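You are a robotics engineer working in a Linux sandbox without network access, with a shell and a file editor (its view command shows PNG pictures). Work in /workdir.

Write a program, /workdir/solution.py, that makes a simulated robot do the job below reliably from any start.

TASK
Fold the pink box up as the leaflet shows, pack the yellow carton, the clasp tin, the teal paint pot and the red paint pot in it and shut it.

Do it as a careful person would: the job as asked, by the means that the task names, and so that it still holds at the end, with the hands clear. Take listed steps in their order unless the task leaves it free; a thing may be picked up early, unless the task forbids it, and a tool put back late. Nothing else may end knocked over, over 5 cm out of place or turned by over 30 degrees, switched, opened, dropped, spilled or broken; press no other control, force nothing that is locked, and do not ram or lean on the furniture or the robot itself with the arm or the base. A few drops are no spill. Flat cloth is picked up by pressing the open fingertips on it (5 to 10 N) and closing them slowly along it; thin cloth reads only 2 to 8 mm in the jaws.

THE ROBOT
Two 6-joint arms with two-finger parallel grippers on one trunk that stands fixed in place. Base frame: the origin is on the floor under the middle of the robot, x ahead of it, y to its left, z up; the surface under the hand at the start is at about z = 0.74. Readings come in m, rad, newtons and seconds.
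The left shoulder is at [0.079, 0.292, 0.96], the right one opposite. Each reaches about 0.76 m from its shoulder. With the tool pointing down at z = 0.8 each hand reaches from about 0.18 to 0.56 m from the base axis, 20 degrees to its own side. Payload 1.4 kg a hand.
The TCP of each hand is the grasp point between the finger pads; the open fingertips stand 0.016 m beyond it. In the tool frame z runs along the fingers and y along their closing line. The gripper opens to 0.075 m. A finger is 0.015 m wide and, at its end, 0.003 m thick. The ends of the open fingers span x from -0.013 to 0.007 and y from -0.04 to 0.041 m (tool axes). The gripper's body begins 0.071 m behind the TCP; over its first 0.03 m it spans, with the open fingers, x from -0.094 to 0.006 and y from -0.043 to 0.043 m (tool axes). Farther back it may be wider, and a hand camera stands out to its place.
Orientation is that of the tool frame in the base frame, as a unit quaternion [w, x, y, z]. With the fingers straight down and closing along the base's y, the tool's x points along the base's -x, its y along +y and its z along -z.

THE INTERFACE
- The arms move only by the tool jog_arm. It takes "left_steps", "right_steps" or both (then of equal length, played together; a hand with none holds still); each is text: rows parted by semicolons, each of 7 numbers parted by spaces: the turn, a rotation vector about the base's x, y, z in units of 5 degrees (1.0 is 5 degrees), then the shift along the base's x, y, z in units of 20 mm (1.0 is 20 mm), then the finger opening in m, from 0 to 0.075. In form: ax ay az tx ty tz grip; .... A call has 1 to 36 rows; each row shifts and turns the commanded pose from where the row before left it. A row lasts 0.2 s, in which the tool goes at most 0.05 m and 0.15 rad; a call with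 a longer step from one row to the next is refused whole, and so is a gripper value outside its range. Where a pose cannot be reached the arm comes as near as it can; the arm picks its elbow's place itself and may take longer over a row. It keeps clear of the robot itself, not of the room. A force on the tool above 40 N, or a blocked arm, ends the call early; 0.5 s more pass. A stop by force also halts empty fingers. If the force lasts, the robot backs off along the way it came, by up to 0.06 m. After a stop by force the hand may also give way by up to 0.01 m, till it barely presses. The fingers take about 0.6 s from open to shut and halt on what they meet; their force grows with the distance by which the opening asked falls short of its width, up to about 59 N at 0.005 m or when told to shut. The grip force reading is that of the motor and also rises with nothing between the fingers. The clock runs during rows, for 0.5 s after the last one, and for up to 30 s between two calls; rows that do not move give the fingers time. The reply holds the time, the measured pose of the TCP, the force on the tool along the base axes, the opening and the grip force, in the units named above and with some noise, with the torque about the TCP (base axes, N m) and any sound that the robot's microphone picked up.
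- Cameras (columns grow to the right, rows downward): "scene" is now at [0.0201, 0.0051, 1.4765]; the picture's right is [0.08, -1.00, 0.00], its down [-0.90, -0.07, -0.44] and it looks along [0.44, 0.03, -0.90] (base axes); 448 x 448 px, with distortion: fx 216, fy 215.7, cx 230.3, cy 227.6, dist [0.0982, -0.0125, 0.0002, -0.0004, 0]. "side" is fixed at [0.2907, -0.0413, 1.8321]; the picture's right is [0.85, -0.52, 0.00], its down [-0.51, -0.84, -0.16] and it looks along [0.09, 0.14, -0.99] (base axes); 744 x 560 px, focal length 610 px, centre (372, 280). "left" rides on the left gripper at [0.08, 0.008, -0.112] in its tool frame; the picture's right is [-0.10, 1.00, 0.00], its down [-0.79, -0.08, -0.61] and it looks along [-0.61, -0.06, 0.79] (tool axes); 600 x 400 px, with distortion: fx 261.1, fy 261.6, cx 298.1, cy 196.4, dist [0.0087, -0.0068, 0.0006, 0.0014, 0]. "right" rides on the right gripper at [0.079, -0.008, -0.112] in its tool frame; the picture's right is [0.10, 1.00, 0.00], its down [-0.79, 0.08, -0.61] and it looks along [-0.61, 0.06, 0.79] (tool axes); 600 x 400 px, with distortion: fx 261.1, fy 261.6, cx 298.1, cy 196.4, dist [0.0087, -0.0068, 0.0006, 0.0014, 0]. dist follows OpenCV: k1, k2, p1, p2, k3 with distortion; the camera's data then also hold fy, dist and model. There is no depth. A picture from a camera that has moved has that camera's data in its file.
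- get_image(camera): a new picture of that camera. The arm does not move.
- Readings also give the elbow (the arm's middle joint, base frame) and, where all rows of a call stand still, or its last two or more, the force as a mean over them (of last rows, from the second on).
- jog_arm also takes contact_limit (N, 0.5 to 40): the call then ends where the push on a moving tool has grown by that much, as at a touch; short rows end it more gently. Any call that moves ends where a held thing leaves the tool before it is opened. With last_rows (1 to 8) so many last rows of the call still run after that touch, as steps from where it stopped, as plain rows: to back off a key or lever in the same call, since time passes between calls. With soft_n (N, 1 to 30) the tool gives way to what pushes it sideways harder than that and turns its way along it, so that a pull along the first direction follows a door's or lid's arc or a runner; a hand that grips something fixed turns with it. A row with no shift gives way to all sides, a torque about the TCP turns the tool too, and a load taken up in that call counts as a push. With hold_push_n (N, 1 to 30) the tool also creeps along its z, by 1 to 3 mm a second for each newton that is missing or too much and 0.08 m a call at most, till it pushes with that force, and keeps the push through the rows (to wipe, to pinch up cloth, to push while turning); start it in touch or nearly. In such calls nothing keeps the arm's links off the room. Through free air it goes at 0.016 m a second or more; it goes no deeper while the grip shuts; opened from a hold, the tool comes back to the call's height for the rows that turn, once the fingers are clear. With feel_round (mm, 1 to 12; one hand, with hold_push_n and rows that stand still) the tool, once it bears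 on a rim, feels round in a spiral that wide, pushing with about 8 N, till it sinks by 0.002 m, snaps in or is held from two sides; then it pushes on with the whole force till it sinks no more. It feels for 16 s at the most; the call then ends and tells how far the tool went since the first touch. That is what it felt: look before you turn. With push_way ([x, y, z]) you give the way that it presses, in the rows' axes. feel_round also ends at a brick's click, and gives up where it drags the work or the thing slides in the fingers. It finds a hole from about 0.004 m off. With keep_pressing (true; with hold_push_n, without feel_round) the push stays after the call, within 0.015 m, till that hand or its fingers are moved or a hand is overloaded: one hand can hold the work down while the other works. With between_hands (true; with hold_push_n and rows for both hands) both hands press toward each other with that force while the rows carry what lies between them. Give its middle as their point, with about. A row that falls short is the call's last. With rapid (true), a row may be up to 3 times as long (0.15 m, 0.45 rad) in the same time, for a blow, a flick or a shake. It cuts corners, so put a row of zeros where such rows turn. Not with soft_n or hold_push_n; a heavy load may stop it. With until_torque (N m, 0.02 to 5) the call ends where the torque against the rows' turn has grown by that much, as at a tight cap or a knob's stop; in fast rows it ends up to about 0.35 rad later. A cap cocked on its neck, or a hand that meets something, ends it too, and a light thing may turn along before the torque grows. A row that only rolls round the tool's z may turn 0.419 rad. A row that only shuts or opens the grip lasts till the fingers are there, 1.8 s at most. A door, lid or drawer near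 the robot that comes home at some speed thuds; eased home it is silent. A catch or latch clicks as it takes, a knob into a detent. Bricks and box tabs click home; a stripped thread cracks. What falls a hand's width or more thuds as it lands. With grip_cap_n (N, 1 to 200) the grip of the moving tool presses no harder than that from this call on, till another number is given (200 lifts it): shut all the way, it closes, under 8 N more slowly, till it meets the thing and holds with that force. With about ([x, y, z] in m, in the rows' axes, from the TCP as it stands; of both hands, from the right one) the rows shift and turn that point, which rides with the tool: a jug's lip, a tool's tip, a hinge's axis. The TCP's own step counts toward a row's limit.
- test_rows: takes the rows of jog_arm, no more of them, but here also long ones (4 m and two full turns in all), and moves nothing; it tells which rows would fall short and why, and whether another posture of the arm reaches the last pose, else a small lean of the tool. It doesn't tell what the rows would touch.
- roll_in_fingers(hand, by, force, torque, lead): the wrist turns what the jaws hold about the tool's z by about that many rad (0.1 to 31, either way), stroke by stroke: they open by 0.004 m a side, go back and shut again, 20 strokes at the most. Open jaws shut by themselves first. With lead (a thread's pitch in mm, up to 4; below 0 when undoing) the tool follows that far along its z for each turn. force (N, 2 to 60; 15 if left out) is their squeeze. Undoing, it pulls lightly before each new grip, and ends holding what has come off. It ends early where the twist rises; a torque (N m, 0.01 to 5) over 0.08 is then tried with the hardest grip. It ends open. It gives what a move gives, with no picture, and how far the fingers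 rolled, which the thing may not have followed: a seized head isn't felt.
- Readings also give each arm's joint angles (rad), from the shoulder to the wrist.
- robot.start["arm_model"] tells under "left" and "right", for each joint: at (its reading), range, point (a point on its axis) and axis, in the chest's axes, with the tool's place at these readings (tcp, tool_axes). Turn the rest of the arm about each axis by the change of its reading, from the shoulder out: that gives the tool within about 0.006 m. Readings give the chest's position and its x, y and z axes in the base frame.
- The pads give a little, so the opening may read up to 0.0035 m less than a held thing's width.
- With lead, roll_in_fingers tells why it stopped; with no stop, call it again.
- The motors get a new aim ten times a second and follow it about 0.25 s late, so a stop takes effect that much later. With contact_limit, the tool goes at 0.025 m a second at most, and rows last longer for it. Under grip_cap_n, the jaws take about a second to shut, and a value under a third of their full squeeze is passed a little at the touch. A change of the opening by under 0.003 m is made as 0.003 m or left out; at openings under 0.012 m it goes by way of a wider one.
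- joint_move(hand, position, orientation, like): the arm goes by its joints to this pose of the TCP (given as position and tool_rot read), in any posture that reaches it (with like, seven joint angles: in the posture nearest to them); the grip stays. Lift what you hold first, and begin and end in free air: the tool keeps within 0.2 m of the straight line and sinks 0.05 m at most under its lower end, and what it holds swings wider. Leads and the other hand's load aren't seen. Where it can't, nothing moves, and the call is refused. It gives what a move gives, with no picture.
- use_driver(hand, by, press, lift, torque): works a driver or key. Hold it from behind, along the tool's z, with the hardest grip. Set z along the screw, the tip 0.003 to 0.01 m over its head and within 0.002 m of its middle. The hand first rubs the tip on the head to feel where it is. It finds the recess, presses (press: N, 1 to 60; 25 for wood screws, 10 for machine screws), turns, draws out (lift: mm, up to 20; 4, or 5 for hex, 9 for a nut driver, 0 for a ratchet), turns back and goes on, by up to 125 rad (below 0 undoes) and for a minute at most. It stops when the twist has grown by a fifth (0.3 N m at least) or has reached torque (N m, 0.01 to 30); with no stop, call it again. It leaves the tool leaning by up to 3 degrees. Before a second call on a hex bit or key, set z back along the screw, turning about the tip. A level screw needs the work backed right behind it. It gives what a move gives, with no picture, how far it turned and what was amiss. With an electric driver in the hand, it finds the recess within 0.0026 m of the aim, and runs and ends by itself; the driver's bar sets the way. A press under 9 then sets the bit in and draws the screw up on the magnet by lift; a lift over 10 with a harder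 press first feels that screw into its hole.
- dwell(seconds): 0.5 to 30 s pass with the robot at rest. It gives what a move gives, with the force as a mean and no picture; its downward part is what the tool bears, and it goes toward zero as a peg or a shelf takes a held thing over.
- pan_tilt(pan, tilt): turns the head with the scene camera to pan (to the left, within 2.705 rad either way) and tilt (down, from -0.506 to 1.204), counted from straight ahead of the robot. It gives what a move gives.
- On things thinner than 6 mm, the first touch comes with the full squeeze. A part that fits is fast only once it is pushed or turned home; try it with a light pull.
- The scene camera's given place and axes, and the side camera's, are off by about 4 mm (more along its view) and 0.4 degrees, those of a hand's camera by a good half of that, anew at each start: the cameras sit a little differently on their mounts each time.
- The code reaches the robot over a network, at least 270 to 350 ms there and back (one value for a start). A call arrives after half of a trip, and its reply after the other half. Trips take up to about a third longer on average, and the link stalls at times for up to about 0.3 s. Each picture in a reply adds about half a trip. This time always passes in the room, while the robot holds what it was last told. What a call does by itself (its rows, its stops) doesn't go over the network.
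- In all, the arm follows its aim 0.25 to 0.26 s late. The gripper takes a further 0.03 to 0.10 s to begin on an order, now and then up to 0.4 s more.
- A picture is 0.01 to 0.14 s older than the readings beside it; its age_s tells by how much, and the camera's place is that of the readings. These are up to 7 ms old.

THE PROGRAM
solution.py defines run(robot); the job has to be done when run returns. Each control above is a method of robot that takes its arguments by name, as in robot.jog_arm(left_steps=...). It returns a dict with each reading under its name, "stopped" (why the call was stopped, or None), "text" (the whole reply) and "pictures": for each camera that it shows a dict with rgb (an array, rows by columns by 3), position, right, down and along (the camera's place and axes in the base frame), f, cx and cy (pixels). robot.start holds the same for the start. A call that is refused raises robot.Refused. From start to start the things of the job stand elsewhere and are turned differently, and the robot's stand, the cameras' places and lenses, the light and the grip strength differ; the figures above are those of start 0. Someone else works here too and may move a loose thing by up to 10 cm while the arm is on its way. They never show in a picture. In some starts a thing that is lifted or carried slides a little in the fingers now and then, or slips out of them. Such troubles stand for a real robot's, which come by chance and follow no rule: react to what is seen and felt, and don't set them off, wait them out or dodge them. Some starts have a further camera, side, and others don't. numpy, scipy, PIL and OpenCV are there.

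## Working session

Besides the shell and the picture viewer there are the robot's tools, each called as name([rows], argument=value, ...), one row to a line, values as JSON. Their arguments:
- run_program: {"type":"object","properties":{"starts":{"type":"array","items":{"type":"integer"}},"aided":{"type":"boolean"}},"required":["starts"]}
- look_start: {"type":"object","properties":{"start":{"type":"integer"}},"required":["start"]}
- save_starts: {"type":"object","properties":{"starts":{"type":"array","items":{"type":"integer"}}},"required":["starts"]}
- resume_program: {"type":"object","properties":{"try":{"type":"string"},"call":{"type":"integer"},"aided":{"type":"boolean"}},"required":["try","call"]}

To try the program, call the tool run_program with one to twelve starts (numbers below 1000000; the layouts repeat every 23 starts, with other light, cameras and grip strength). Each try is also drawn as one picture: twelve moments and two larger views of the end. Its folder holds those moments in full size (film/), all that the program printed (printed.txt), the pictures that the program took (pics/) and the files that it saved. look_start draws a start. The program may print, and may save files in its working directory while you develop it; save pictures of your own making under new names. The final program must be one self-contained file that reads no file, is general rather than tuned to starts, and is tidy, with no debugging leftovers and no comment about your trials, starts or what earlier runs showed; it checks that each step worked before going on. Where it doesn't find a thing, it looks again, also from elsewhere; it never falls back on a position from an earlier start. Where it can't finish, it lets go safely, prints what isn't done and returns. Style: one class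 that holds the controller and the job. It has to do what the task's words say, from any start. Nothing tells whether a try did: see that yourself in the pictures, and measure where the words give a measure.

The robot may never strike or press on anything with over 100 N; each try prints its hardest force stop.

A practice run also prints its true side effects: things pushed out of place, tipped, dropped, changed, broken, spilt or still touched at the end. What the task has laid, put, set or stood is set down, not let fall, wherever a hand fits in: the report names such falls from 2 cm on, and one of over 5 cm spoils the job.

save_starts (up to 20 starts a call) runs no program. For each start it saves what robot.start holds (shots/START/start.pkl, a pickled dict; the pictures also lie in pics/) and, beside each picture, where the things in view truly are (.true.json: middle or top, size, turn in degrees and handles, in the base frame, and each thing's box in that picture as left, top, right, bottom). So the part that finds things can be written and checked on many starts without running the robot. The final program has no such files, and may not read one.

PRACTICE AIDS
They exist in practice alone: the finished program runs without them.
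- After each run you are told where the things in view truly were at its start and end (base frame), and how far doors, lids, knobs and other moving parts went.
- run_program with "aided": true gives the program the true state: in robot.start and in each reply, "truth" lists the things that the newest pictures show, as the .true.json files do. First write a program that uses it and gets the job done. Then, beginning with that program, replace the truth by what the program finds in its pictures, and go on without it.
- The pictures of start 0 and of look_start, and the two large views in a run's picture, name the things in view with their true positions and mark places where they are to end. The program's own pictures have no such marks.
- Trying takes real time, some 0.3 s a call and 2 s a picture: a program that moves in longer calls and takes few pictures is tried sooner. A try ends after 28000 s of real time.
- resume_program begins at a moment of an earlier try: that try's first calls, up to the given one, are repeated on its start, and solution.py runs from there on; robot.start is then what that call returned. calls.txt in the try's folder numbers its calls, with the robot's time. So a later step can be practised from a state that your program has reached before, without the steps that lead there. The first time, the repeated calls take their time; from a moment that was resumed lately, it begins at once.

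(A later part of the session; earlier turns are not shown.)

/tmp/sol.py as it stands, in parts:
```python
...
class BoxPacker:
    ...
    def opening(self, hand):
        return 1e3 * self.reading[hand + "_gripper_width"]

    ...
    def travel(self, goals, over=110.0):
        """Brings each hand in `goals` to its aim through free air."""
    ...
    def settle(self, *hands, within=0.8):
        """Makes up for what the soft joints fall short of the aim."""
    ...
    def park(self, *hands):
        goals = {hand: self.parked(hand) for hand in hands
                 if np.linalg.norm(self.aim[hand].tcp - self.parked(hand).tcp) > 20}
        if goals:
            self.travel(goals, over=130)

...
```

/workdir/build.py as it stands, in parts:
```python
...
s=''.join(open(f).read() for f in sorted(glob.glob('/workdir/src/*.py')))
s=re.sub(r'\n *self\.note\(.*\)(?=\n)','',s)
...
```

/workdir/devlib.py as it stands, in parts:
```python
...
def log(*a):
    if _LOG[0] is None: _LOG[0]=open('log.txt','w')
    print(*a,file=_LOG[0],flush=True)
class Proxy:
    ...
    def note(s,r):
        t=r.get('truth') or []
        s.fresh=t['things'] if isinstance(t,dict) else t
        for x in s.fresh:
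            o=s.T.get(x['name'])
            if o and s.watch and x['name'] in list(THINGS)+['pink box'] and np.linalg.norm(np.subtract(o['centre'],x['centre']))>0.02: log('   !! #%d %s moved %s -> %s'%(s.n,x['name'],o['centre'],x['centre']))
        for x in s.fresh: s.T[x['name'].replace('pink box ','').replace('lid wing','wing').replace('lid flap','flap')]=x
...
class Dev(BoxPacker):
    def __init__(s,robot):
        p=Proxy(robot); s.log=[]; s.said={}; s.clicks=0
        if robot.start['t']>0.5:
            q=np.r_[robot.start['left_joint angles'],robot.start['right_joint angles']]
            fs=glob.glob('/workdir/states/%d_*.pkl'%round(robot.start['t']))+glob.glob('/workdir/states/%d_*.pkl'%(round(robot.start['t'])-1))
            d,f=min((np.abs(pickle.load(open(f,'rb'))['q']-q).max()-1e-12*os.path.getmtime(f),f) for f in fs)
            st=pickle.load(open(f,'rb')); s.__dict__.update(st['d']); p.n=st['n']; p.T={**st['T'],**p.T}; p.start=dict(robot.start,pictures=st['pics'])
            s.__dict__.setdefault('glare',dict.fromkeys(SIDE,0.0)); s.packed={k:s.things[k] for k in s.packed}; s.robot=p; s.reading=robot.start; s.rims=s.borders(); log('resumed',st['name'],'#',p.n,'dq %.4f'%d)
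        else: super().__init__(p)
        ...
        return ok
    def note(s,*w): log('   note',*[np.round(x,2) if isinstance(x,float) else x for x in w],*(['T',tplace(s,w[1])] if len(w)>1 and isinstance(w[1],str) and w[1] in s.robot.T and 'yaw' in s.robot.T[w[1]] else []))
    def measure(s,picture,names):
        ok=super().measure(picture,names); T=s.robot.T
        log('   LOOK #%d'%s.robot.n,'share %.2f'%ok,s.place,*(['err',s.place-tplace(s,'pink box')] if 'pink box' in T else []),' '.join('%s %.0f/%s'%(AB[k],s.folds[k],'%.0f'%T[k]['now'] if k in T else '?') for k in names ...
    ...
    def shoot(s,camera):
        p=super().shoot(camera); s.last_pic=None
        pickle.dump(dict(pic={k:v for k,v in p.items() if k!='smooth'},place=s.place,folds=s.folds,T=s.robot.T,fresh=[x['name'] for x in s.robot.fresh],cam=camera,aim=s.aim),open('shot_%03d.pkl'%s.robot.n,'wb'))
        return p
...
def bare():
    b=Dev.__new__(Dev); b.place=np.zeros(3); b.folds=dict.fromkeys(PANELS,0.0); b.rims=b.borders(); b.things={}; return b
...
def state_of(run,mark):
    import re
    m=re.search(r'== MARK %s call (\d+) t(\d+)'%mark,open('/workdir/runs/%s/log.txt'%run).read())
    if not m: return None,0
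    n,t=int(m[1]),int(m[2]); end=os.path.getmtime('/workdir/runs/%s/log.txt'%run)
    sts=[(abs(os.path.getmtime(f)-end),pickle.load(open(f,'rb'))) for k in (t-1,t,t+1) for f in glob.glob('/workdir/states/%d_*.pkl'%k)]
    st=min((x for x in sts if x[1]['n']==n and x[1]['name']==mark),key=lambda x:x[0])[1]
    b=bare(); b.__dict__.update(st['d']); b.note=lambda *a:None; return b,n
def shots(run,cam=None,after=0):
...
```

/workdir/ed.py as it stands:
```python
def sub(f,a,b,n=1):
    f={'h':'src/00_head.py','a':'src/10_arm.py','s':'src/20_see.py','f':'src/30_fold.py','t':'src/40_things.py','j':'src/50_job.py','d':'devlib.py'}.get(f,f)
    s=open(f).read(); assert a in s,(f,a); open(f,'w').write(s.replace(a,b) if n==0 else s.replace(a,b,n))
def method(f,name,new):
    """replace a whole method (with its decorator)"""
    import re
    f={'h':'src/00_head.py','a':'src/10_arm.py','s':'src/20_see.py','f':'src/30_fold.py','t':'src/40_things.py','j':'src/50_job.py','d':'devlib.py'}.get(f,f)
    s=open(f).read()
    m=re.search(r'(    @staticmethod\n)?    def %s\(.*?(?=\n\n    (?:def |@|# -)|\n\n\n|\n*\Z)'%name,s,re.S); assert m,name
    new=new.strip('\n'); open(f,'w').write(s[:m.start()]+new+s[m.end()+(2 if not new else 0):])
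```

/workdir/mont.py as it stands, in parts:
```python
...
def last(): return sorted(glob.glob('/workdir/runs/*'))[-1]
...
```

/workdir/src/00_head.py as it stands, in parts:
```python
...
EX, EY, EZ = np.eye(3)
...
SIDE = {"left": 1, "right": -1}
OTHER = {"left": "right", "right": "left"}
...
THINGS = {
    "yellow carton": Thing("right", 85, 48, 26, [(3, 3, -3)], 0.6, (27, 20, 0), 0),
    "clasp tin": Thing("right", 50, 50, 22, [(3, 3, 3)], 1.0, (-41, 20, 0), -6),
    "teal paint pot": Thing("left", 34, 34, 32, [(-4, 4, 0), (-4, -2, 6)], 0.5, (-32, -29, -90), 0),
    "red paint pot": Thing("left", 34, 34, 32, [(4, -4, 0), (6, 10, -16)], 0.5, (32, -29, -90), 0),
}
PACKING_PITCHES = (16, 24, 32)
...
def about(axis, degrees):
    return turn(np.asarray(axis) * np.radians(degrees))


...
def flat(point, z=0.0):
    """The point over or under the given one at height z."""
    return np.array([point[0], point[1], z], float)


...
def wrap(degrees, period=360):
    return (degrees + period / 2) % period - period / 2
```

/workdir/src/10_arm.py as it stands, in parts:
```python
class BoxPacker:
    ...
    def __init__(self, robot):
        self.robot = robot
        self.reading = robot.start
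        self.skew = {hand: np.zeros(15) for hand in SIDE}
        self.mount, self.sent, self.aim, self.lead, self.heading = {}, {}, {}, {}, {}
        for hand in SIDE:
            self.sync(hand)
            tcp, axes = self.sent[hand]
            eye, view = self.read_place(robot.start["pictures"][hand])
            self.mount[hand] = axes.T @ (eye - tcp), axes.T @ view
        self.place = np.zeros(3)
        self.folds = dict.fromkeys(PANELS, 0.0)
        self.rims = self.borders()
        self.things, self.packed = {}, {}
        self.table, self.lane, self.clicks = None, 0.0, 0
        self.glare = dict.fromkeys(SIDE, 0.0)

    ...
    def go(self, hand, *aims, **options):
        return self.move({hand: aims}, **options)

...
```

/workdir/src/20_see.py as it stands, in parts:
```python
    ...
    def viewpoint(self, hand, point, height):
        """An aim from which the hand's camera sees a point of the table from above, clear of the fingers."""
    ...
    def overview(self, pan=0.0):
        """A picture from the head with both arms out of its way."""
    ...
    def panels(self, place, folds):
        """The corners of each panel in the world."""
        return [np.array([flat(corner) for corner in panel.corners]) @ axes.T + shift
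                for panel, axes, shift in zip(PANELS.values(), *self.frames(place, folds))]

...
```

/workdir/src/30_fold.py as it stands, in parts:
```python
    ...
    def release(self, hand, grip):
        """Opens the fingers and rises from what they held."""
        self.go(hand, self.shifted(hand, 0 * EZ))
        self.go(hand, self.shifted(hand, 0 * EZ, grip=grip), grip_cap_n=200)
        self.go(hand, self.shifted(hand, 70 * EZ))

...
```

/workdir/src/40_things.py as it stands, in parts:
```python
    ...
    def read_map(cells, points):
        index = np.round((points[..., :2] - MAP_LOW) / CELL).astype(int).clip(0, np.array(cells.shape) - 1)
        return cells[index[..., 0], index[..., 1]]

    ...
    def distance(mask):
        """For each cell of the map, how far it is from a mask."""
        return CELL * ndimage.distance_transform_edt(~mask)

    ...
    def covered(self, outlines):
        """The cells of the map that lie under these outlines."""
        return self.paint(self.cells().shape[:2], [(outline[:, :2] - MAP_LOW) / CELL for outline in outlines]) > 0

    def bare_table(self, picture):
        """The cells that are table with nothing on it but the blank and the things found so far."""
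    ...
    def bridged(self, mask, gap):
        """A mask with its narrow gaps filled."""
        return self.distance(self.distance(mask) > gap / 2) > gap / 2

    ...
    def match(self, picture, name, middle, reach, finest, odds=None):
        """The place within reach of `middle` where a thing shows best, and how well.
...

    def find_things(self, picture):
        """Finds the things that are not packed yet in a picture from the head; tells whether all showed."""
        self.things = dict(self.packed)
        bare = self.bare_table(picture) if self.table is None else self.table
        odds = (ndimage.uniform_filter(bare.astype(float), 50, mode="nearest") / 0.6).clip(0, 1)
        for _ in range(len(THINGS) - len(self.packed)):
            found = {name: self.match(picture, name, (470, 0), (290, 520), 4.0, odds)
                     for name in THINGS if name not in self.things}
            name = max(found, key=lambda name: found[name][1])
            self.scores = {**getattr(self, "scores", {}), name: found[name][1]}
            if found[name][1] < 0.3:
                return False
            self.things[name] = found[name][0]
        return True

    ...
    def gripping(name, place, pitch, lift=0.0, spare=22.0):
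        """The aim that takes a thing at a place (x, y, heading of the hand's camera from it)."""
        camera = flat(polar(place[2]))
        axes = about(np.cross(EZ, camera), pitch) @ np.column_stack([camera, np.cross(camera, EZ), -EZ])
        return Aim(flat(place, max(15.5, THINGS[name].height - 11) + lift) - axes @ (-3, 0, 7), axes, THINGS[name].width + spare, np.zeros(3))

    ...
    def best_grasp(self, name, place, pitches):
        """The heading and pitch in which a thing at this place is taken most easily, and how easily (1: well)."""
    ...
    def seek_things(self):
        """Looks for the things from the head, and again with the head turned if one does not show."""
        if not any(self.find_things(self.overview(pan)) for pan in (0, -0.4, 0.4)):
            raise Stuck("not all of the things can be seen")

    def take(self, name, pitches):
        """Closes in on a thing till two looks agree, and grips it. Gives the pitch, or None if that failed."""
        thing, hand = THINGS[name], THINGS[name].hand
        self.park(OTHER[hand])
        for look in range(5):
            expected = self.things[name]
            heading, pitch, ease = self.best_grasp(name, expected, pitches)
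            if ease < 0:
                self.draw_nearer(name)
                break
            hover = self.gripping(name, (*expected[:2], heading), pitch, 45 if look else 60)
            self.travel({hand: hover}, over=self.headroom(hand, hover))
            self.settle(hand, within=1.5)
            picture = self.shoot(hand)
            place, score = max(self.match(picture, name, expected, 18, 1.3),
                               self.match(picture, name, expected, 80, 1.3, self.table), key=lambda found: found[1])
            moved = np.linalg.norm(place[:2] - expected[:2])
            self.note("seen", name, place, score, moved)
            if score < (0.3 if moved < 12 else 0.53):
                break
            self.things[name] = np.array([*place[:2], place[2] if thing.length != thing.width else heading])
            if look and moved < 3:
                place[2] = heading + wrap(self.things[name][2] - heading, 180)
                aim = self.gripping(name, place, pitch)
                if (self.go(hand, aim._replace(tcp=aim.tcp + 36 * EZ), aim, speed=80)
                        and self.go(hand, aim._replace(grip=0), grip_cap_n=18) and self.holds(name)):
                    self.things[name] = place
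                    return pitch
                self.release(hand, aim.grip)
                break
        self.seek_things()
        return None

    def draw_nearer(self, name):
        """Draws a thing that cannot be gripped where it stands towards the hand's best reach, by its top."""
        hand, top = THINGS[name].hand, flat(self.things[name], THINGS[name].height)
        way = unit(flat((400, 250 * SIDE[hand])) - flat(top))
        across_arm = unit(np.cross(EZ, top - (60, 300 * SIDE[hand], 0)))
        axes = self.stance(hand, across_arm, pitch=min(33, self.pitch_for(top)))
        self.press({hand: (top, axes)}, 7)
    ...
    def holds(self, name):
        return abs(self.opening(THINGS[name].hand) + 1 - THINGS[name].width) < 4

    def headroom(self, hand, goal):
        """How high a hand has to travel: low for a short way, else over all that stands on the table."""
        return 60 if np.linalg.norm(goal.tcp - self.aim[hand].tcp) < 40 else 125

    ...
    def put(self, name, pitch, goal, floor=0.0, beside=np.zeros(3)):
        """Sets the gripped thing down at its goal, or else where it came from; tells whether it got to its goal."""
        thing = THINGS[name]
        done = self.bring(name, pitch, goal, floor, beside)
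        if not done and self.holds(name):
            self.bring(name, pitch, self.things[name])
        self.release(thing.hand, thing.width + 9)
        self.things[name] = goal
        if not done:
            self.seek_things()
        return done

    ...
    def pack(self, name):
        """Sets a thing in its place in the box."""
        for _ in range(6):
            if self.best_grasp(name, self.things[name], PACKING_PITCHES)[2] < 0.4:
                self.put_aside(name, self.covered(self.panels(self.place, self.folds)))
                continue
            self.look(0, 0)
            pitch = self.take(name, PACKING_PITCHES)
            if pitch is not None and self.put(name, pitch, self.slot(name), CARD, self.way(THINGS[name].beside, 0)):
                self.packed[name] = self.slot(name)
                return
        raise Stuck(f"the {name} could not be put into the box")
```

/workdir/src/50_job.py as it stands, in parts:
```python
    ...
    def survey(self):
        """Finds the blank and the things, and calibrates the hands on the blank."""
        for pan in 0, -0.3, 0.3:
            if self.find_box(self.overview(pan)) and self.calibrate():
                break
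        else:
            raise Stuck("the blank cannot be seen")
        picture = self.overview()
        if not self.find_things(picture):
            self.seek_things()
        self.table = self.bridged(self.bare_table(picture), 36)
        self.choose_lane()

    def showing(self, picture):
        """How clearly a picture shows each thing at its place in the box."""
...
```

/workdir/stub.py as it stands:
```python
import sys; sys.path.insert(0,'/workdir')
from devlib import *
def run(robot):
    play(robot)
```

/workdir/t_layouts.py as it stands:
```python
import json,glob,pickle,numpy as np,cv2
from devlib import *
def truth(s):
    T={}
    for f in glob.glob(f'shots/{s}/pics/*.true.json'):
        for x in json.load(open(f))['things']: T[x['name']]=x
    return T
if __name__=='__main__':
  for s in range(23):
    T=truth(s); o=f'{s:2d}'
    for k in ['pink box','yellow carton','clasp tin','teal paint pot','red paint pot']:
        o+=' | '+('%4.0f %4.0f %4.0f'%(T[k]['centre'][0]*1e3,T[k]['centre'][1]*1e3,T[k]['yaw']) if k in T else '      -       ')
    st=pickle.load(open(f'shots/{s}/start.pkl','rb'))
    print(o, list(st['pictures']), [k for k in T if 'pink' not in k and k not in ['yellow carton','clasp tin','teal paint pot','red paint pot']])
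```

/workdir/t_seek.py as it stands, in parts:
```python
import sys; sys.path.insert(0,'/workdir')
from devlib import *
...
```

```bash
cd /workdir; cat > /tmp/e.py <<'EOF'
from ed import *
method('t','find_things','''
    def odds(self, name):
        """How likely a thing is to be in each cell: on the table or in the tray, and not where it was sought in vain."""
        cells, radius = self.cells(), THINGS[name].width / 2
        odds = (ndimage.uniform_filter(self.table.astype(float), 50, mode="nearest") / 0.6).clip(0, 1)
        odds *= (self.distance(self.covered(self.panels(self.place, self.folds))) > radius - 4) | self.inside(cells, radius)
        for miss in self.misses[name]:
            odds[np.linalg.norm(cells - miss[:2], axis=-1) < 25] *= 0.6
        return odds

    def sighting(self, picture, name):
        """Where a picture from the head shows a thing, and how surely. Near its last place a faint showing will do."""
        odds = self.odds(name)
        found = [self.match(picture, name, (470, 0), (290, 520), 4.0, odds)]
        for reach, trust in ((12, 0.3), (110, 0.1)) if name in self.last else ():
            place, score = self.match(picture, name, self.last[name], reach, 4.0, odds)
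            found.append((place, score + trust * self.read_map(odds, place) ** 2))
        return max(found, key=lambda found: found[1])

    def find_things(self, picture):
        """Finds the things that are not packed yet in a picture from the head; tells whether all showed."""
        self.things = dict(self.packed)
        while len(self.things) < len(THINGS):
            found = {name: self.sighting(picture, name) for name in THINGS if name not in self.things}
            name = max(found, key=lambda name: found[name][1])
            self.note("head", name, *found[name])
            if found[name][1] < 0.27:
                return False
            self.things[name] = found[name][0]
        return True
''')
method('t','take','''
    def take(self, name, pitches):
        """Closes in on a thing till two looks agree, and grips it. Gives the pitch, or None if that failed."""
        thing, hand = THINGS[name], THINGS[name].hand
        self.park(OTHER[hand])
        for look in range(5):
            expected = self.things[name]
            heading, pitch, ease = self.best_grasp(name, expected, pitches)
            hover = self.gripping(name, (*expected[:2], heading), pitch, 45 if look else 60)
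            if ease < 0:
                hover = self.viewpoint(hand, expected, 240)
            self.travel({hand: hover}, over=self.headroom(hand, hover))
            self.settle(hand, within=1.5)
            picture = self.shoot(hand)
            place, score = max(self.match(picture, name, expected, 18, 1.3),
                               self.match(picture, name, expected, 80, 1.3, self.table * self.odds(name)),
                               key=lambda found: found[1])
            moved = np.linalg.norm(place[:2] - expected[:2])
            self.note("seen", name, place, score, moved)
            if score < (0.35 if moved < 12 else 0.53):
                self.misses[name].append(expected)
                break
            self.things[name] = self.last[name] = flat(place, place[2] if thing.length != thing.width else heading)
            if look and moved < 3:
                if ease < 0:
                    self.draw_nearer(name)
                    break
                place[2] = heading + wrap(self.things[name][2] - heading, 180)
                aim = self.gripping(name, place, pitch)
                if (self.go(hand, aim._replace(tcp=aim.tcp + 36 * EZ), aim, speed=80)
                        and self.go(hand, aim._replace(grip=0), grip_cap_n=18) and self.holds(name)):
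                    self.things[name] = place
                    return pitch
                self.release(hand, aim.grip)
                self.misses[name].append(place)
                break
        self.seek_things()
        return None
''')
sub('t','''        self.things[name] = goal
        if not done:
            self.seek_things()
        return done''','''        if done:
            self.things[name] = self.last[name] = goal
        else:
            self.seek_things()
        return done''')
method('t','inside','''
    def inside(self, places, radius=0.0):
        """Whether round things of this radius at these places lie in the tray."""
        local = (places[..., :2] - self.place[:2]) @ about(EZ, self.place[2])[:2, :2]
        return (np.abs(local) < np.subtract((90, 74), radius)).all(-1)
''')
sub('t','''        for _ in range(6):
            if self.best_grasp(name, self.things[name], PACKING_PITCHES)[2] < 0.4:
                self.put_aside''','''        for _ in range(8):
            if self.best_grasp(name, self.things[name], PACKING_PITCHES)[2] < 0.4:
                if self.inside(self.things[name]):
                    self.packed[name] = self.things[name]
                    return
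                self.put_aside''')
sub('a','''        self.things, self.packed = {}, {}
''','''        self.things, self.packed, self.last = {}, {}, {}
        self.misses = {name: [] for name in THINGS}
''')
sub('j','''        picture = self.overview()
        if not self.find_things(picture):
            self.seek_things()
        self.table = self.bridged(self.bare_table(picture), 36)
''','''        picture = self.overview()
        self.table = self.bare_table(picture)
        if not self.find_things(picture):
            self.seek_things()
        self.last = dict(self.things)
        self.table = self.bridged(self.bare_table(picture), 36)
''')
sub('d',"s.__dict__.setdefault('glare',dict.fromkeys(SIDE,0.0));","s.__dict__.setdefault('last',dict(s.things)); s.__dict__.setdefault('misses',{k:[] for k in THINGS});")
sub('d',"b=bare(); b.__dict__.update(st['d']); b.note=lambda *a:None; return b,n","b=bare(); b.__dict__.update(st['d']); b.note=lambda *a:None; b.__dict__.setdefault('last',dict(b.things)); b.__dict__.setdefault('misses',{k:[] for k in THINGS}); return b,n")
EOF
PYTHONPATH=/workdir python /tmp/e.py; python t_seek.py 065; cat build.py
```

```text
065_start66 yell 0.54(x1.00)/0.33@280,-79 clas 0.69(x1.00)/0.46@278,-76 teal 0.68(x1.00)/0.17@512,63 red  0.69(x1.00)/0.47@496,-190
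065_start68 yell 0.64(x1.00)/0.29@250,-80 clas 0.72(x1.00)/0.29@223,-430 teal 0.71(x1.00)/0.16@513,-145 red  0.72(x1.00)/0.32@472,-21
065_start69 yell 0.65(x1.00)/0.32@256,-71 clas 0.70(x1.00)/0.31@341,87 teal 0.69(x1.00)/0.17@515,97 red  0.74(x1.00)/0.44@496,-161
065_start70 yell 0.52(x1.00)/0.32@300,-298 clas 0.70(x1.00)/0.46@275,-9 teal 0.69(x1.00)/0.20@272,80 red  0.70(x1.00)/0.45@472,56
065_start71 yell 0.63(x1.00)/0.31@250,-88 clas 0.69(x1.00)/0.29@228,-443 teal 0.68(x1.00)/0.15@505,76 red  0.71(x1.00)/0.53@472,76
065_start72 yell 0.43(x1.00)/0.32@252,-94 clas 0.72(x1.00)/0.33@230,-294 teal 0.67(x1.00)/0.18@519,-98 red  0.70(x1.00)/0.49@492,-107
065_start73 yell 0.60(x1.00)/0.31@247,-286 clas 0.52(x1.00)/0.28@341,82 teal 0.72(x1.00)/0.16@516,57 red  0.71(x1.00)/0.47@492,-158
065_start75 yell 0.73(x1.00)/0.31@245,59 clas 0.72(x1.00)/0.29@343,61 teal 0.69(x1.00)/0.16@513,68 red  0.71(x1.00)/0.38@492,-186
065_start76 yell 0.71(x1.00)/0.28@348,-304 clas 0.26(x1.00)/0.31@333,198 teal 0.71(x1.00)/0.19@512,150 red  0.72(x1.00)/0.48@496,-114
065_start77 yell 0.71(x1.00)/0.31@760,185 clas 0.57(x1.00)/0.33@763,165 teal 0.68(x1.00)/0.17@514,-21 red  0.67(x1.00)/0.29@472,-24
065_start78 yell 0.59(x1.00)/0.33@284,-76 clas 0.68(x1.00)/0.49@278,17 teal 0.64(x1.00)/0.20@276,-1 red  0.69(x1.00)/0.31@472,-21
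"""builds the single-file solution"""
import glob,re,sys
s=''.join(open(f).read() for f in sorted(glob.glob('/workdir/src/*.py')))
s=re.sub(r'\n *self\.note\(.*\)(?=\n)','',s)
s=re.sub(r'\n *self\.scores = .*(?=\n)','',s)
s=re.sub(r'\n\n    def note\(self, \*words\):\n        pass','',s)
s=s.rstrip('\n')+'\n\n\ndef run(robot):\n    BoxPacker(robot).work()\n'
assert 'note' not in s and 'scores' not in s
compile(s,'solution.py','exec')
open(sys.argv[1] if len(sys.argv)>1 else '/workdir/solution.py','w').write(s)
print(len(s.splitlines()),'lines, longest',max(map(len,s.splitlines())))
```

```bash
cd /workdir; cat > /tmp/e.py <<'EOF'
from ed import *
sub('t','np.subtract((90, 74), radius)','np.subtract((86, 70), radius)')
sub('t','< 25] *= 0.6','< 25] *= 0.7')
sub('t','''                self.release(hand, aim.grip)
                self.misses[name].append(place)
''','''                if self.opening(hand) < 10:
                    self.misses[name].append(place)
                self.release(hand, aim.grip)
''')
sub('d',"    def note(s,*w): log(","    def note(s,*w):\n        if w[0]=='head' and w[3]>0.6: return\n        log(")
EOF
PYTHONPATH=/workdir python /tmp/e.py; cp stub.py solution.py; time python dry.py 2>&1 | tail -5
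```

```text
                                                              ~~~~~~~~~^^^^^^
  File "box.py", line 1318, in odds
    odds = (ndimage.uniform_filter(self.table.astype(float), 50, mode="nearest") / 0.6).clip(0, 1)
                                   ^^^^^^^^^^^^^^^^^
AttributeError: 'NoneType' object has no attribute 'astype'
real	0m1.386s
user	0m1.535s
sys	0m0.048s
```

run_program(starts=[74,76,79,80,81,82,83,84,85,86,87,88], aided=true)

```text
start 74: the program ran to its end; ended at 1045 s after 525 calls; force stops 0; side effects: none; picture: runs/068_start74/film.png
truly, at the start (base frame, m): pink box middle [0.464, 0.082, 0.741], turned -109.0 degrees; yellow carton middle [0.5, -0.147, 0.753], turned -98.0 degrees; pink box inside top [0.466, 0.081, 0.743], turned -109.0 degrees; clasp tin middle [0.609, -0.164, 0.751], turned -147.0 degrees; teal paint pot middle [0.469, 0.329, 0.756], turned 139.0 degrees; red paint pot middle [0.483, 0.265, 0.756], turned 140.0 degrees; folded t-shirt middle [0.45, -0.513, 0.771], turned -89.0 degrees; pink clay dish middle [0.34, 0.564, 0.751], turned -90.0 degrees; folded t-shirt middle [0.441, -0.51, 0.75], turned -91.0 degrees; green clay dish middle [0.34, 0.476, 0.751], turned -90.0 degrees; price tag middle [0.425, 0.52, 0.765], turned -90.0 degrees; green cat key ring middle [0.33, 0.687, 0.773], turned -90.0 degrees; card holder middle [0.425, 0.52, 0.747], turned -90.0 degrees; blue bear key ring middle [0.39, 0.687, 0.773], turned -90.0 degrees; stepped side panel middle [0.55, 0.558, 0.854], turned -90.0 degrees; stepped side panel middle [0.55, 0.482, 0.854], turned -90.0 degrees
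truly, at the end (base frame, m): pink box middle [0.396, 0.1, 0.741], turned -180.0 degrees; yellow carton middle [0.371, 0.08, 0.756], turned 180.0 degrees; pink box inside top [0.396, 0.098, 0.743], turned -180.0 degrees; clasp tin middle [0.44, 0.078, 0.754], turned -163.0 degrees; teal paint pot middle [0.432, 0.132, 0.759], turned 49.0 degrees; red paint pot middle [0.366, 0.13, 0.759], turned 35.0 degrees; pink box lid flap middle [0.397, -0.116, 0.854], turned to 51.8 degrees (shut 90.0, open 0.0); pink box right front ear middle [0.338, 0.168, 0.765], turned to 89.6 degrees (shut 90.0, open 0.0); pink box wall top middle [0.396, 0.169, 0.787], turned to 85.2 degrees (shut 90.0, open 0.0); pink box right lid wing middle [0.318, -0.058, 0.807], turned to 100.1 degrees (shut 90.0, open 0.0); pink box front wall middle [0.396, 0.172, 0.764], turned to 89.4 degrees (shut 90.0, open 0.0); pink box inner wall middle [0.396, 0.165, 0.765], turned to 93.9 degrees (shut 90.0, open 0.0); pink box right side middle [0.309, 0.1, 0.764], turned to 88.9 degrees (shut 90.0, open 0.0); pink box lid middle [0.397, -0.067, 0.793], turned to 30.3 degrees (shut 90.0, open 0.0); pink box left front ear middle [0.454, 0.169, 0.765], turned to 89.6 degrees (shut 90.0, open 0.0); green clay dish middle [0.34, 0.476, 0.751], turned -90.0 degrees
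truly, parts that move: pink box left front ear turns from 90 (shut) to 0 (open) degrees: -0 at the start, -24.1 to 149.6 on the way, 89.6 at the end; pink box inner wall turns from 90 (shut) to 0 (open) degrees: 0 at the start, 0 to 108.5 on the way, 93.9 at the end; pink box wall top turns from 90 (shut) to 0 (open) degrees: -0 at the start, -0 to 98.4 on the way, 85.2 at the end; pink box front wall turns from 90 (shut) to 0 (open) degrees: -0 at the start, -0 to 90.7 on the way, 89.4 at the end; pink box left side turns from 90 (shut) to 0 (open) degrees: 0 at the start, 0 to 145 on the way, 88.9 at the end; pink box right front ear turns from 90 (shut) to 0 (open) degrees: -0 at the start, -34.9 to 151.5 on the way, 89.6 at the end; pink box right side turns from 90 (shut) to 0 (open) degrees: 0 at the start, 0 to 148.6 on the way, 88.9 at the end; pink box back wall turns from 90 (shut) to 0 (open) degrees: -0 at the start, -0.5 to 40.5 on the way, 10.1 at the end
Trouble: something keeps the lid from coming down
Trouble: something keeps the lid from coming down
Trouble: something keeps the lid from coming down
survey#44 clear_the_way#90 lay_blank#107 fold_sides#161 fold_ears#213 fold_front#258 fold_wings#329 fold_flap#360 pack_all#441 FAIL#525 close: Stuck('gave up') t1045

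start 76: the program ran to its end; ended at 946 s after 505 calls; force stops 0; side effects: none; picture: runs/068_start76/film.png
truly, at the start (base frame, m): pink box middle [0.454, 0.056, 0.741], turned -90.0 degrees; yellow carton middle [0.575, -0.137, 0.753], turned 44.0 degrees; pink box inside top [0.456, 0.056, 0.743], turned -90.0 degrees; clasp tin middle [0.394, -0.148, 0.751], turned 115.0 degrees; teal paint pot middle [0.393, 0.245, 0.756], turned 75.0 degrees; red paint pot middle [0.547, 0.218, 0.756], turned -141.0 degrees; pink box right front ear middle [0.356, -0.052, 0.741], turned to -0.0 degrees (shut 90.0, open 0.0); pink box right side middle [0.453, -0.053, 0.741], turned to 0.0 degrees (shut 90.0, open 0.0); pink box left front ear middle [0.358, 0.166, 0.741], turned to -0.0 degrees (shut 90.0, open 0.0); pink box inner wall middle [0.308, 0.057, 0.741], turned to -0.0 degrees (shut 90.0, open 0.0); pink box wall top middle [0.334, 0.057, 0.741], turned to -0.0 degrees (shut 90.0, open 0.0); pink box front wall middle [0.36, 0.057, 0.741], turned to -0.0 degrees (shut 90.0, open 0.0); pink box left side middle [0.455, 0.165, 0.741], turned to 0.0 degrees (shut 90.0, open 0.0); pink box right back ear middle [0.547, -0.053, 0.741], turned to 0.0 degrees (shut 90.0, open 0.0); pink box back wall middle [0.548, 0.055, 0.741], turned to -0.0 degrees (shut 90.0, open 0.0); pink box left back ear middle [0.548, 0.164, 0.741], turned to 0.0 degrees (shut 90.0, open 0.0)
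truly, at the end (base frame, m): pink box middle [0.398, 0.108, 0.741], turned -179.0 degrees; yellow carton middle [0.369, 0.088, 0.756], turned 1.0 degrees; pink box inside top [0.398, 0.106, 0.743], turned -179.0 degrees; clasp tin middle [0.442, 0.091, 0.754], turned 85.0 degrees; teal paint pot middle [0.434, 0.138, 0.759], turned -14.0 degrees; red paint pot middle [0.371, 0.135, 0.759], turned 144.0 degrees; pink box right front ear middle [0.339, 0.175, 0.764], turned to 89.6 degrees (shut 90.0, open 0.0); pink box wall top middle [0.397, 0.176, 0.787], turned to 86.4 degrees (shut 90.0, open 0.0); pink box front wall middle [0.397, 0.179, 0.764], turned to 89.4 degrees (shut 90.0, open 0.0); pink box right side middle [0.312, 0.106, 0.764], turned to 89.4 degrees (shut 90.0, open 0.0); pink box inner wall middle [0.397, 0.172, 0.765], turned to 92.7 degrees (shut 90.0, open 0.0); pink box right lid wing middle [0.319, 0.103, 0.767], turned to 99.5 degrees (shut 90.0, open 0.0); pink box lid flap middle [0.397, 0.169, 0.763], turned to 87.5 degrees (shut 90.0, open 0.0); pink box lid middle [0.398, 0.102, 0.784], turned to 92.6 degrees (shut 90.0, open 0.0); pink box left front ear middle [0.455, 0.177, 0.764], turned to 89.6 degrees (shut 90.0, open 0.0); pink box right back ear middle [0.338, 0.038, 0.764], turned to 89.5 degrees (shut 90.0, open 0.0)
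truly, parts that move: pink box right front ear turns from 90 (shut) to 0 (open) degrees: -0 at the start, -31.5 to 154.1 on the way, 89.6 at the end; pink box right side turns from 90 (shut) to 0 (open) degrees: 0 at the start, 0 to 147.7 on the way, 89.4 at the end; pink box left front ear turns from 90 (shut) to 0 (open) degrees: -0 at the start, -22.5 to 154.5 on the way, 89.6 at the end; pink box inner wall turns from 90 (shut) to 0 (open) degrees: -0 at the start, -0 to 110.2 on the way, 92.7 at the end; pink box wall top turns from 90 (shut) to 0 (open) degrees: -0 at the start, -0 to 98.3 on the way, 86.4 at the end; pink box front wall turns from 90 (shut) to 0 (open) degrees: -0 at the start, -0.2 to 90.7 on the way, 89.4 at the end; pink box left side turns from 90 (shut) to 0 (open) degrees: 0 at the start, 0 to 144.4 on the way, 89.4 at the end; pink box right back ear turns from 90 (shut) to 0 (open) degrees: 0 at the start, -31.5 to 151.9 on the way, 89.5 at the end
survey#44 clear_the_way#104 lay_blank#115 fold_sides#172 fold_ears#230 fold_front#282 fold_wings#352 fold_flap#381 pack_all#471 close#497 t946

start 79: the program ran to its end; ended at 911 s after 491 calls; force stops 0; side effects: none; picture: runs/068_start79/film.png
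truly, at the start (base frame, m): pink box middle [0.364, 0.107, 0.741], turned -62.0 degrees; yellow carton middle [0.516, -0.107, 0.753], turned 5.0 degrees; pink box inside top [0.366, 0.108, 0.743], turned -62.0 degrees; clasp tin middle [0.355, -0.149, 0.751], turned 8.0 degrees; teal paint pot middle [0.207, 0.249, 0.756], turned 67.0 degrees; red paint pot middle [0.314, 0.336, 0.756], turned -92.0 degrees; folded t-shirt middle [0.35, -0.513, 0.771], turned -89.0 degrees; pink box left side middle [0.314, 0.204, 0.741], turned to 0.0 degrees (shut 90.0, open 0.0); pink box left back ear middle [0.397, 0.247, 0.741], turned to 0.0 degrees (shut 90.0, open 0.0); folded t-shirt middle [0.341, -0.51, 0.75], turned -91.0 degrees; pink box left front ear middle [0.228, 0.159, 0.741], turned to -0.0 degrees (shut 90.0, open 0.0); pink box back wall middle [0.448, 0.151, 0.741], turned to -0.0 degrees (shut 90.0, open 0.0); pink box left lid wing middle [0.483, 0.282, 0.741], turned to 0.0 degrees (shut 90.0, open 0.0); pink box front wall middle [0.281, 0.064, 0.741], turned to -0.0 degrees (shut 90.0, open 0.0); stepped side panel middle [0.45, 0.482, 0.854], turned -90.0 degrees; pink box wall top middle [0.258, 0.052, 0.741], turned to -0.0 degrees (shut 90.0, open 0.0)
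truly, at the end (base frame, m): pink box middle [0.405, 0.107, 0.741], turned 180.0 degrees; yellow carton middle [0.379, 0.089, 0.756], turned -1.0 degrees; pink box inside top [0.405, 0.105, 0.743], turned 180.0 degrees; clasp tin middle [0.449, 0.086, 0.754], turned -23.0 degrees; teal paint pot middle [0.44, 0.136, 0.759], turned 130.0 degrees; red paint pot middle [0.375, 0.137, 0.759], turned 134.0 degrees; pink box right front ear middle [0.347, 0.176, 0.764], turned to 89.6 degrees (shut 90.0, open 0.0); pink box wall top middle [0.406, 0.176, 0.787], turned to 85.7 degrees (shut 90.0, open 0.0); pink box right lid wing middle [0.326, 0.105, 0.769], turned to 99.7 degrees (shut 90.0, open 0.0); pink box front wall middle [0.406, 0.179, 0.764], turned to 89.4 degrees (shut 90.0, open 0.0); pink box right side middle [0.318, 0.108, 0.764], turned to 89.1 degrees (shut 90.0, open 0.0); pink box lid flap middle [0.405, 0.168, 0.767], turned to 89.0 degrees (shut 90.0, open 0.0); pink box inner wall middle [0.406, 0.172, 0.765], turned to 93.3 degrees (shut 90.0, open 0.0); pink box lid middle [0.405, 0.102, 0.786], turned to 91.1 degrees (shut 90.0, open 0.0); green clay dish middle [0.24, 0.476, 0.751], turned -90.0 degrees; stepped side panel middle [0.45, 0.482, 0.854], turned -90.0 degrees
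truly, parts that move: pink box left side turns from 90 (shut) to 0 (open) degrees: 0 at the start, 0 to 139.4 on the way, 89.1 at the end; pink box left back ear turns from 90 (shut) to 0 (open) degrees: 0 at the start, -7.8 to 150.6 on the way, 89.5 at the end; pink box left front ear turns from 90 (shut) to 0 (open) degrees: -0 at the start, -7.8 to 150.8 on the way, 89.6 at the end; pink box back wall turns from 90 (shut) to 0 (open) degrees: -0 at the start, -0.6 to 90.6 on the way, 89.5 at the end; pink box left lid wing turns from 90 (shut) to 0 (open) degrees: 0 at the start, -0.1 to 172 on the way, 98.9 at the end; pink box front wall turns from 90 (shut) to 0 (open) degrees: -0 at the start, -0 to 90.8 on the way, 89.4 at the end; pink box wall top turns from 90 (shut) to 0 (open) degrees: -0 at the start, -0 to 98.6 on the way, 85.7 at the end; pink box inner wall turns from 90 (shut) to 0 (open) degrees: 0 at the start, 0 to 110.5 on the way, 93.3 at the end
survey#44 clear_the_way#72 lay_blank#90 fold_sides#140 fold_ears#195 fold_front#245 fold_wings#319 fold_flap#351 pack_all#454 close#483 t911

start 80: the program ran to its end; ended at 1033 s after 562 calls; force stops 0; side effects: none; picture: runs/068_start80/film.png
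truly, at the start (base frame, m): pink box middle [0.401, -0.045, 0.741], turned -85.0 degrees; yellow carton middle [0.39, -0.256, 0.753], turned 164.0 degrees; pink box inside top [0.402, -0.045, 0.743], turned -85.0 degrees; clasp tin middle [0.626, -0.236, 0.751], turned -83.0 degrees; teal paint pot middle [0.258, 0.203, 0.756], turned -8.0 degrees; red paint pot middle [0.453, 0.166, 0.756], turned 67.0 degrees; pink box left front ear middle [0.295, 0.056, 0.741], turned to -0.0 degrees (shut 90.0, open 0.0); pink box left side middle [0.392, 0.064, 0.741], turned to 0.0 degrees (shut 90.0, open 0.0); pink box front wall middle [0.307, -0.053, 0.741], turned to -0.0 degrees (shut 90.0, open 0.0); pink box right front ear middle [0.313, -0.162, 0.741], turned to -0.0 degrees (shut 90.0, open 0.0); pink box wall top middle [0.281, -0.055, 0.741], turned to -0.0 degrees (shut 90.0, open 0.0); pink box inner wall middle [0.255, -0.057, 0.741], turned to 0.0 degrees (shut 90.0, open 0.0); pink box left back ear middle [0.485, 0.071, 0.741], turned to 0.0 degrees (shut 90.0, open 0.0); pink box right side middle [0.41, -0.154, 0.741], turned to 0.0 degrees (shut 90.0, open 0.0); pink box back wall middle [0.494, -0.037, 0.741], turned to -0.0 degrees (shut 90.0, open 0.0); pink box left lid wing middle [0.578, 0.069, 0.741], turned to 0.0 degrees (shut 90.0, open 0.0)
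truly, at the end (base frame, m): pink box middle [0.393, -0.03, 0.741], turned -169.0 degrees; pink box inside top [0.394, -0.031, 0.743], turned -169.0 degrees; clasp tin middle [0.441, -0.04, 0.754], turned -71.0 degrees; teal paint pot middle [0.421, 0.009, 0.759], turned -12.0 degrees; red paint pot middle [0.356, -0.007, 0.759], turned 2.0 degrees; green clay dish middle [0.29, 0.376, 0.751], turned -90.0 degrees; price tag middle [0.375, 0.42, 0.765], turned -90.0 degrees; pink box right back ear middle [0.346, -0.108, 0.764], turned to 91.1 degrees (shut 90.0, open 0.0); stepped side panel middle [0.5, 0.382, 0.854], turned -90.0 degrees; pink clay dish middle [0.29, 0.464, 0.751], turned -90.0 degrees; card holder middle [0.375, 0.42, 0.747], turned -90.0 degrees; pink box right lid wing middle [0.317, -0.049, 0.767], turned to 100.2 degrees (shut 90.0, open 0.0); pink box back wall middle [0.407, -0.1, 0.764], turned to 88.6 degrees (shut 90.0, open 0.0); pink box right side middle [0.308, -0.046, 0.764], turned to 89.5 degrees (shut 90.0, open 0.0); pink box wall top middle [0.38, 0.038, 0.787], turned to 86.6 degrees (shut 90.0, open 0.0); stepped side panel middle [0.5, 0.458, 0.854], turned -90.0 degrees
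truly, parts that move: pink box left front ear turns from 90 (shut) to 0 (open) degrees: -0 at the start, -17.1 to 151 on the way, 89.6 at the end; pink box left side turns from 90 (shut) to 0 (open) degrees: 0 at the start, 0 to 142.6 on the way, 89.5 at the end; pink box front wall turns from 90 (shut) to 0 (open) degrees: -0 at the start, -0 to 90.7 on the way, 89.4 at the end; pink box right front ear turns from 90 (shut) to 0 (open) degrees: -0 at the start, -41.4 to 145.3 on the way, 89.6 at the end; pink box wall top turns from 90 (shut) to 0 (open) degrees: -0 at the start, -0 to 98.2 on the way, 86.6 at the end; pink box inner wall turns from 90 (shut) to 0 (open) degrees: 0 at the start, 0 to 109.6 on the way, 92.5 at the end; pink box left back ear turns from 90 (shut) to 0 (open) degrees: 0 at the start, -17.1 to 158.8 on the way, 89.4 at the end; pink box right side turns from 90 (shut) to 0 (open) degrees: 0 at the start, -0.1 to 150.1 on the way, 89.5 at the end
survey#46 clear_the_way#100 lay_blank#121 fold_sides#175 fold_ears#232 fold_front#273 fold_wings#346 fold_flap#381 pack_all#526 close#553 t1033

start 81: the program ran to its end; ended at 930 s after 500 calls; force stops 0; side effects: none; picture: runs/068_start81/film.png
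truly, at the start (base frame, m): pink box middle [0.491, -0.089, 0.741], turned -29.0 degrees; yellow carton middle [0.289, -0.225, 0.753], turned 3.0 degrees; pink box inside top [0.492, -0.088, 0.743], turned -29.0 degrees; clasp tin middle [0.264, -0.104, 0.751], turned -89.0 degrees; teal paint pot middle [0.383, 0.337, 0.756], turned -53.0 degrees; red paint pot middle [0.405, 0.197, 0.756], turned -18.0 degrees; pink box left front ear middle [0.349, -0.12, 0.741], turned to -0.0 degrees (shut 90.0, open 0.0); pink box left side middle [0.396, -0.036, 0.741], turned to 0.0 degrees (shut 90.0, open 0.0); pink box left back ear middle [0.442, 0.046, 0.741], turned to 0.0 degrees (shut 90.0, open 0.0); pink box wall top middle [0.432, -0.194, 0.741], turned to -0.0 degrees (shut 90.0, open 0.0); pink box front wall middle [0.445, -0.171, 0.741], turned to -0.0 degrees (shut 90.0, open 0.0); pink box inner wall middle [0.419, -0.216, 0.741], turned to 0.0 degrees (shut 90.0, open 0.0); pink box left lid wing middle [0.497, 0.121, 0.741], turned to 0.0 degrees (shut 90.0, open 0.0); pink box back wall middle [0.537, -0.007, 0.741], turned to -0.0 degrees (shut 90.0, open 0.0); pink box right front ear middle [0.538, -0.227, 0.741], turned to -0.0 degrees (shut 90.0, open 0.0); green clay dish middle [0.24, 0.426, 0.751], turned -90.0 degrees
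truly, at the end (base frame, m): pink box middle [0.407, 0.071, 0.741], turned 179.0 degrees; yellow carton middle [0.378, 0.052, 0.756], turned -2.0 degrees; pink box inside top [0.407, 0.069, 0.743], turned 179.0 degrees; clasp tin middle [0.446, 0.052, 0.754], turned -165.0 degrees; teal paint pot middle [0.443, 0.104, 0.759], turned -159.0 degrees; red paint pot middle [0.377, 0.105, 0.759], turned -94.0 degrees; green clay dish middle [0.24, 0.426, 0.751], turned -90.0 degrees; pink box right front ear middle [0.349, 0.14, 0.764], turned to 89.6 degrees (shut 90.0, open 0.0); stepped side panel middle [0.45, 0.432, 0.854], turned -90.0 degrees; pink box wall top middle [0.408, 0.139, 0.787], turned to 86.7 degrees (shut 90.0, open 0.0); price tag middle [0.325, 0.47, 0.765], turned -90.0 degrees; pink box front wall middle [0.408, 0.142, 0.764], turned to 89.4 degrees (shut 90.0, open 0.0); pink box inner wall middle [0.408, 0.135, 0.765], turned to 92.4 degrees (shut 90.0, open 0.0); pink box lid flap middle [0.407, 0.131, 0.763], turned to 84.8 degrees (shut 90.0, open 0.0); pink box right side middle [0.32, 0.072, 0.764], turned to 89.6 degrees (shut 90.0, open 0.0); pink box right lid wing middle [0.328, 0.067, 0.767], turned to 100.5 degrees (shut 90.0, open 0.0)
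truly, parts that move: pink box left front ear turns from 90 (shut) to 0 (open) degrees: -0 at the start, -27.9 to 149.5 on the way, 89.6 at the end; pink box left side turns from 90 (shut) to 0 (open) degrees: 0 at the start, 0 to 146.4 on the way, 89.6 at the end; pink box left back ear turns from 90 (shut) to 0 (open) degrees: 0 at the start, -27.9 to 155.4 on the way, 89.4 at the end; pink box wall top turns from 90 (shut) to 0 (open) degrees: -0 at the start, -0.1 to 98.1 on the way, 86.7 at the end; pink box front wall turns from 90 (shut) to 0 (open) degrees: -0 at the start, -0 to 90.7 on the way, 89.4 at the end; pink box inner wall turns from 90 (shut) to 0 (open) degrees: 0 at the start, 0 to 110.1 on the way, 92.4 at the end; pink box left lid wing turns from 90 (shut) to 0 (open) degrees: 0 at the start, -0.2 to 172 on the way, 99.6 at the end; pink box back wall turns from 90 (shut) to 0 (open) degrees: -0 at the start, -0 to 90.5 on the way, 87.4 at the end
survey#44 clear_the_way#94 lay_blank#123 fold_sides#177 fold_ears#231 fold_front#280 fold_wings#351 fold_flap#381 pack_all#462 close#492 t930

start 82: the program ran to its end; ended at 887 s after 466 calls; force stops 0; side effects: none; picture: runs/068_start82/film.png
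truly, at the start (base frame, m): pink box middle [0.47, 0.037, 0.741], turned -124.0 degrees; yellow carton middle [0.498, -0.249, 0.753], turned -66.0 degrees; pink box inside top [0.471, 0.036, 0.743], turned -124.0 degrees; clasp tin middle [0.342, -0.253, 0.751], turned -171.0 degrees; teal paint pot middle [0.502, 0.291, 0.756], turned 9.0 degrees; red paint pot middle [0.559, 0.239, 0.756], turned 113.0 degrees; pink clay dish middle [0.34, 0.514, 0.751], turned -90.0 degrees; green cat key ring middle [0.33, 0.637, 0.773], turned -90.0 degrees; price tag middle [0.425, 0.47, 0.765], turned -90.0 degrees; blue bear key ring middle [0.39, 0.637, 0.773], turned -90.0 degrees; green clay dish middle [0.34, 0.426, 0.751], turned -90.0 degrees; card holder middle [0.425, 0.47, 0.747], turned -90.0 degrees; stepped side panel middle [0.55, 0.508, 0.854], turned -90.0 degrees; pink box right side middle [0.409, -0.054, 0.741], turned to 0.0 degrees (shut 90.0, open 0.0); pink box right front ear middle [0.328, 0.001, 0.741], turned to -0.0 degrees (shut 90.0, open 0.0); stepped side panel middle [0.55, 0.432, 0.854], turned -90.0 degrees
truly, at the end (base frame, m): pink box middle [0.4, 0.06, 0.741], turned -180.0 degrees; yellow carton middle [0.373, 0.042, 0.756], turned 0.0 degrees; pink box inside top [0.4, 0.059, 0.743], turned -180.0 degrees; clasp tin middle [0.447, 0.041, 0.754], turned 173.0 degrees; teal paint pot middle [0.433, 0.091, 0.759], turned -81.0 degrees; red paint pot middle [0.369, 0.089, 0.759], turned 23.0 degrees; pink box right front ear middle [0.342, 0.129, 0.764], turned to 89.6 degrees (shut 90.0, open 0.0); pink box wall top middle [0.4, 0.129, 0.787], turned to 86.5 degrees (shut 90.0, open 0.0); green clay dish middle [0.34, 0.426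, 0.751], turned -90.0 degrees; pink box front wall middle [0.4, 0.132, 0.764], turned to 89.4 degrees (shut 90.0, open 0.0); pink box inner wall middle [0.4, 0.125, 0.765], turned to 92.6 degrees (shut 90.0, open 0.0); pink box lid flap middle [0.4, 0.12, 0.763], turned to 84.6 degrees (shut 90.0, open 0.0); pink box right side middle [0.313, 0.06, 0.764], turned to 89.6 degrees (shut 90.0, open 0.0); pink box right lid wing middle [0.321, 0.055, 0.767], turned to 99.6 degrees (shut 90.0, open 0.0); pink box lid middle [0.4, 0.053, 0.784], turned to 95.0 degrees (shut 90.0, open 0.0); pink box left front ear middle [0.458, 0.129, 0.764], turned to 89.6 degrees (shut 90.0, open 0.0)
truly, parts that move: pink box right side turns from 90 (shut) to 0 (open) degrees: 0 at the start, 0 to 147.4 on the way, 89.6 at the end; pink box right front ear turns from 90 (shut) to 0 (open) degrees: -0 at the start, -30.1 to 152.2 on the way, 89.6 at the end; pink box inner wall turns from 90 (shut) to 0 (open) degrees: 0 at the start, 0 to 109.9 on the way, 92.6 at the end; pink box wall top turns from 90 (shut) to 0 (open) degrees: -0 at the start, -0 to 98.2 on the way, 86.5 at the end; pink box left front ear turns from 90 (shut) to 0 (open) degrees: -0 at the start, -24.8 to 148.5 on the way, 89.6 at the end; pink box front wall turns from 90 (shut) to 0 (open) degrees: -0 at the start, -0 to 90.7 on the way, 89.4 at the end; pink box right back ear turns from 90 (shut) to 0 (open) degrees: 0 at the start, -30.1 to 155.5 on the way, 89.4 at the end; pink box back wall turns from 90 (shut) to 0 (open) degrees: -0 at the start, -0 to 90.5 on the way, 87.4 at the end
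survey#44 clear_the_way#84 lay_blank#102 fold_sides#150 fold_ears#202 fold_front#246 fold_wings#317 fold_flap#349 pack_all#430 close#458 t887

start 83: the program ran to its end; ended at 664 s after 366 calls; force stops 3, the hardest at 49 N; side effects: none; picture: runs/068_start83/film.png
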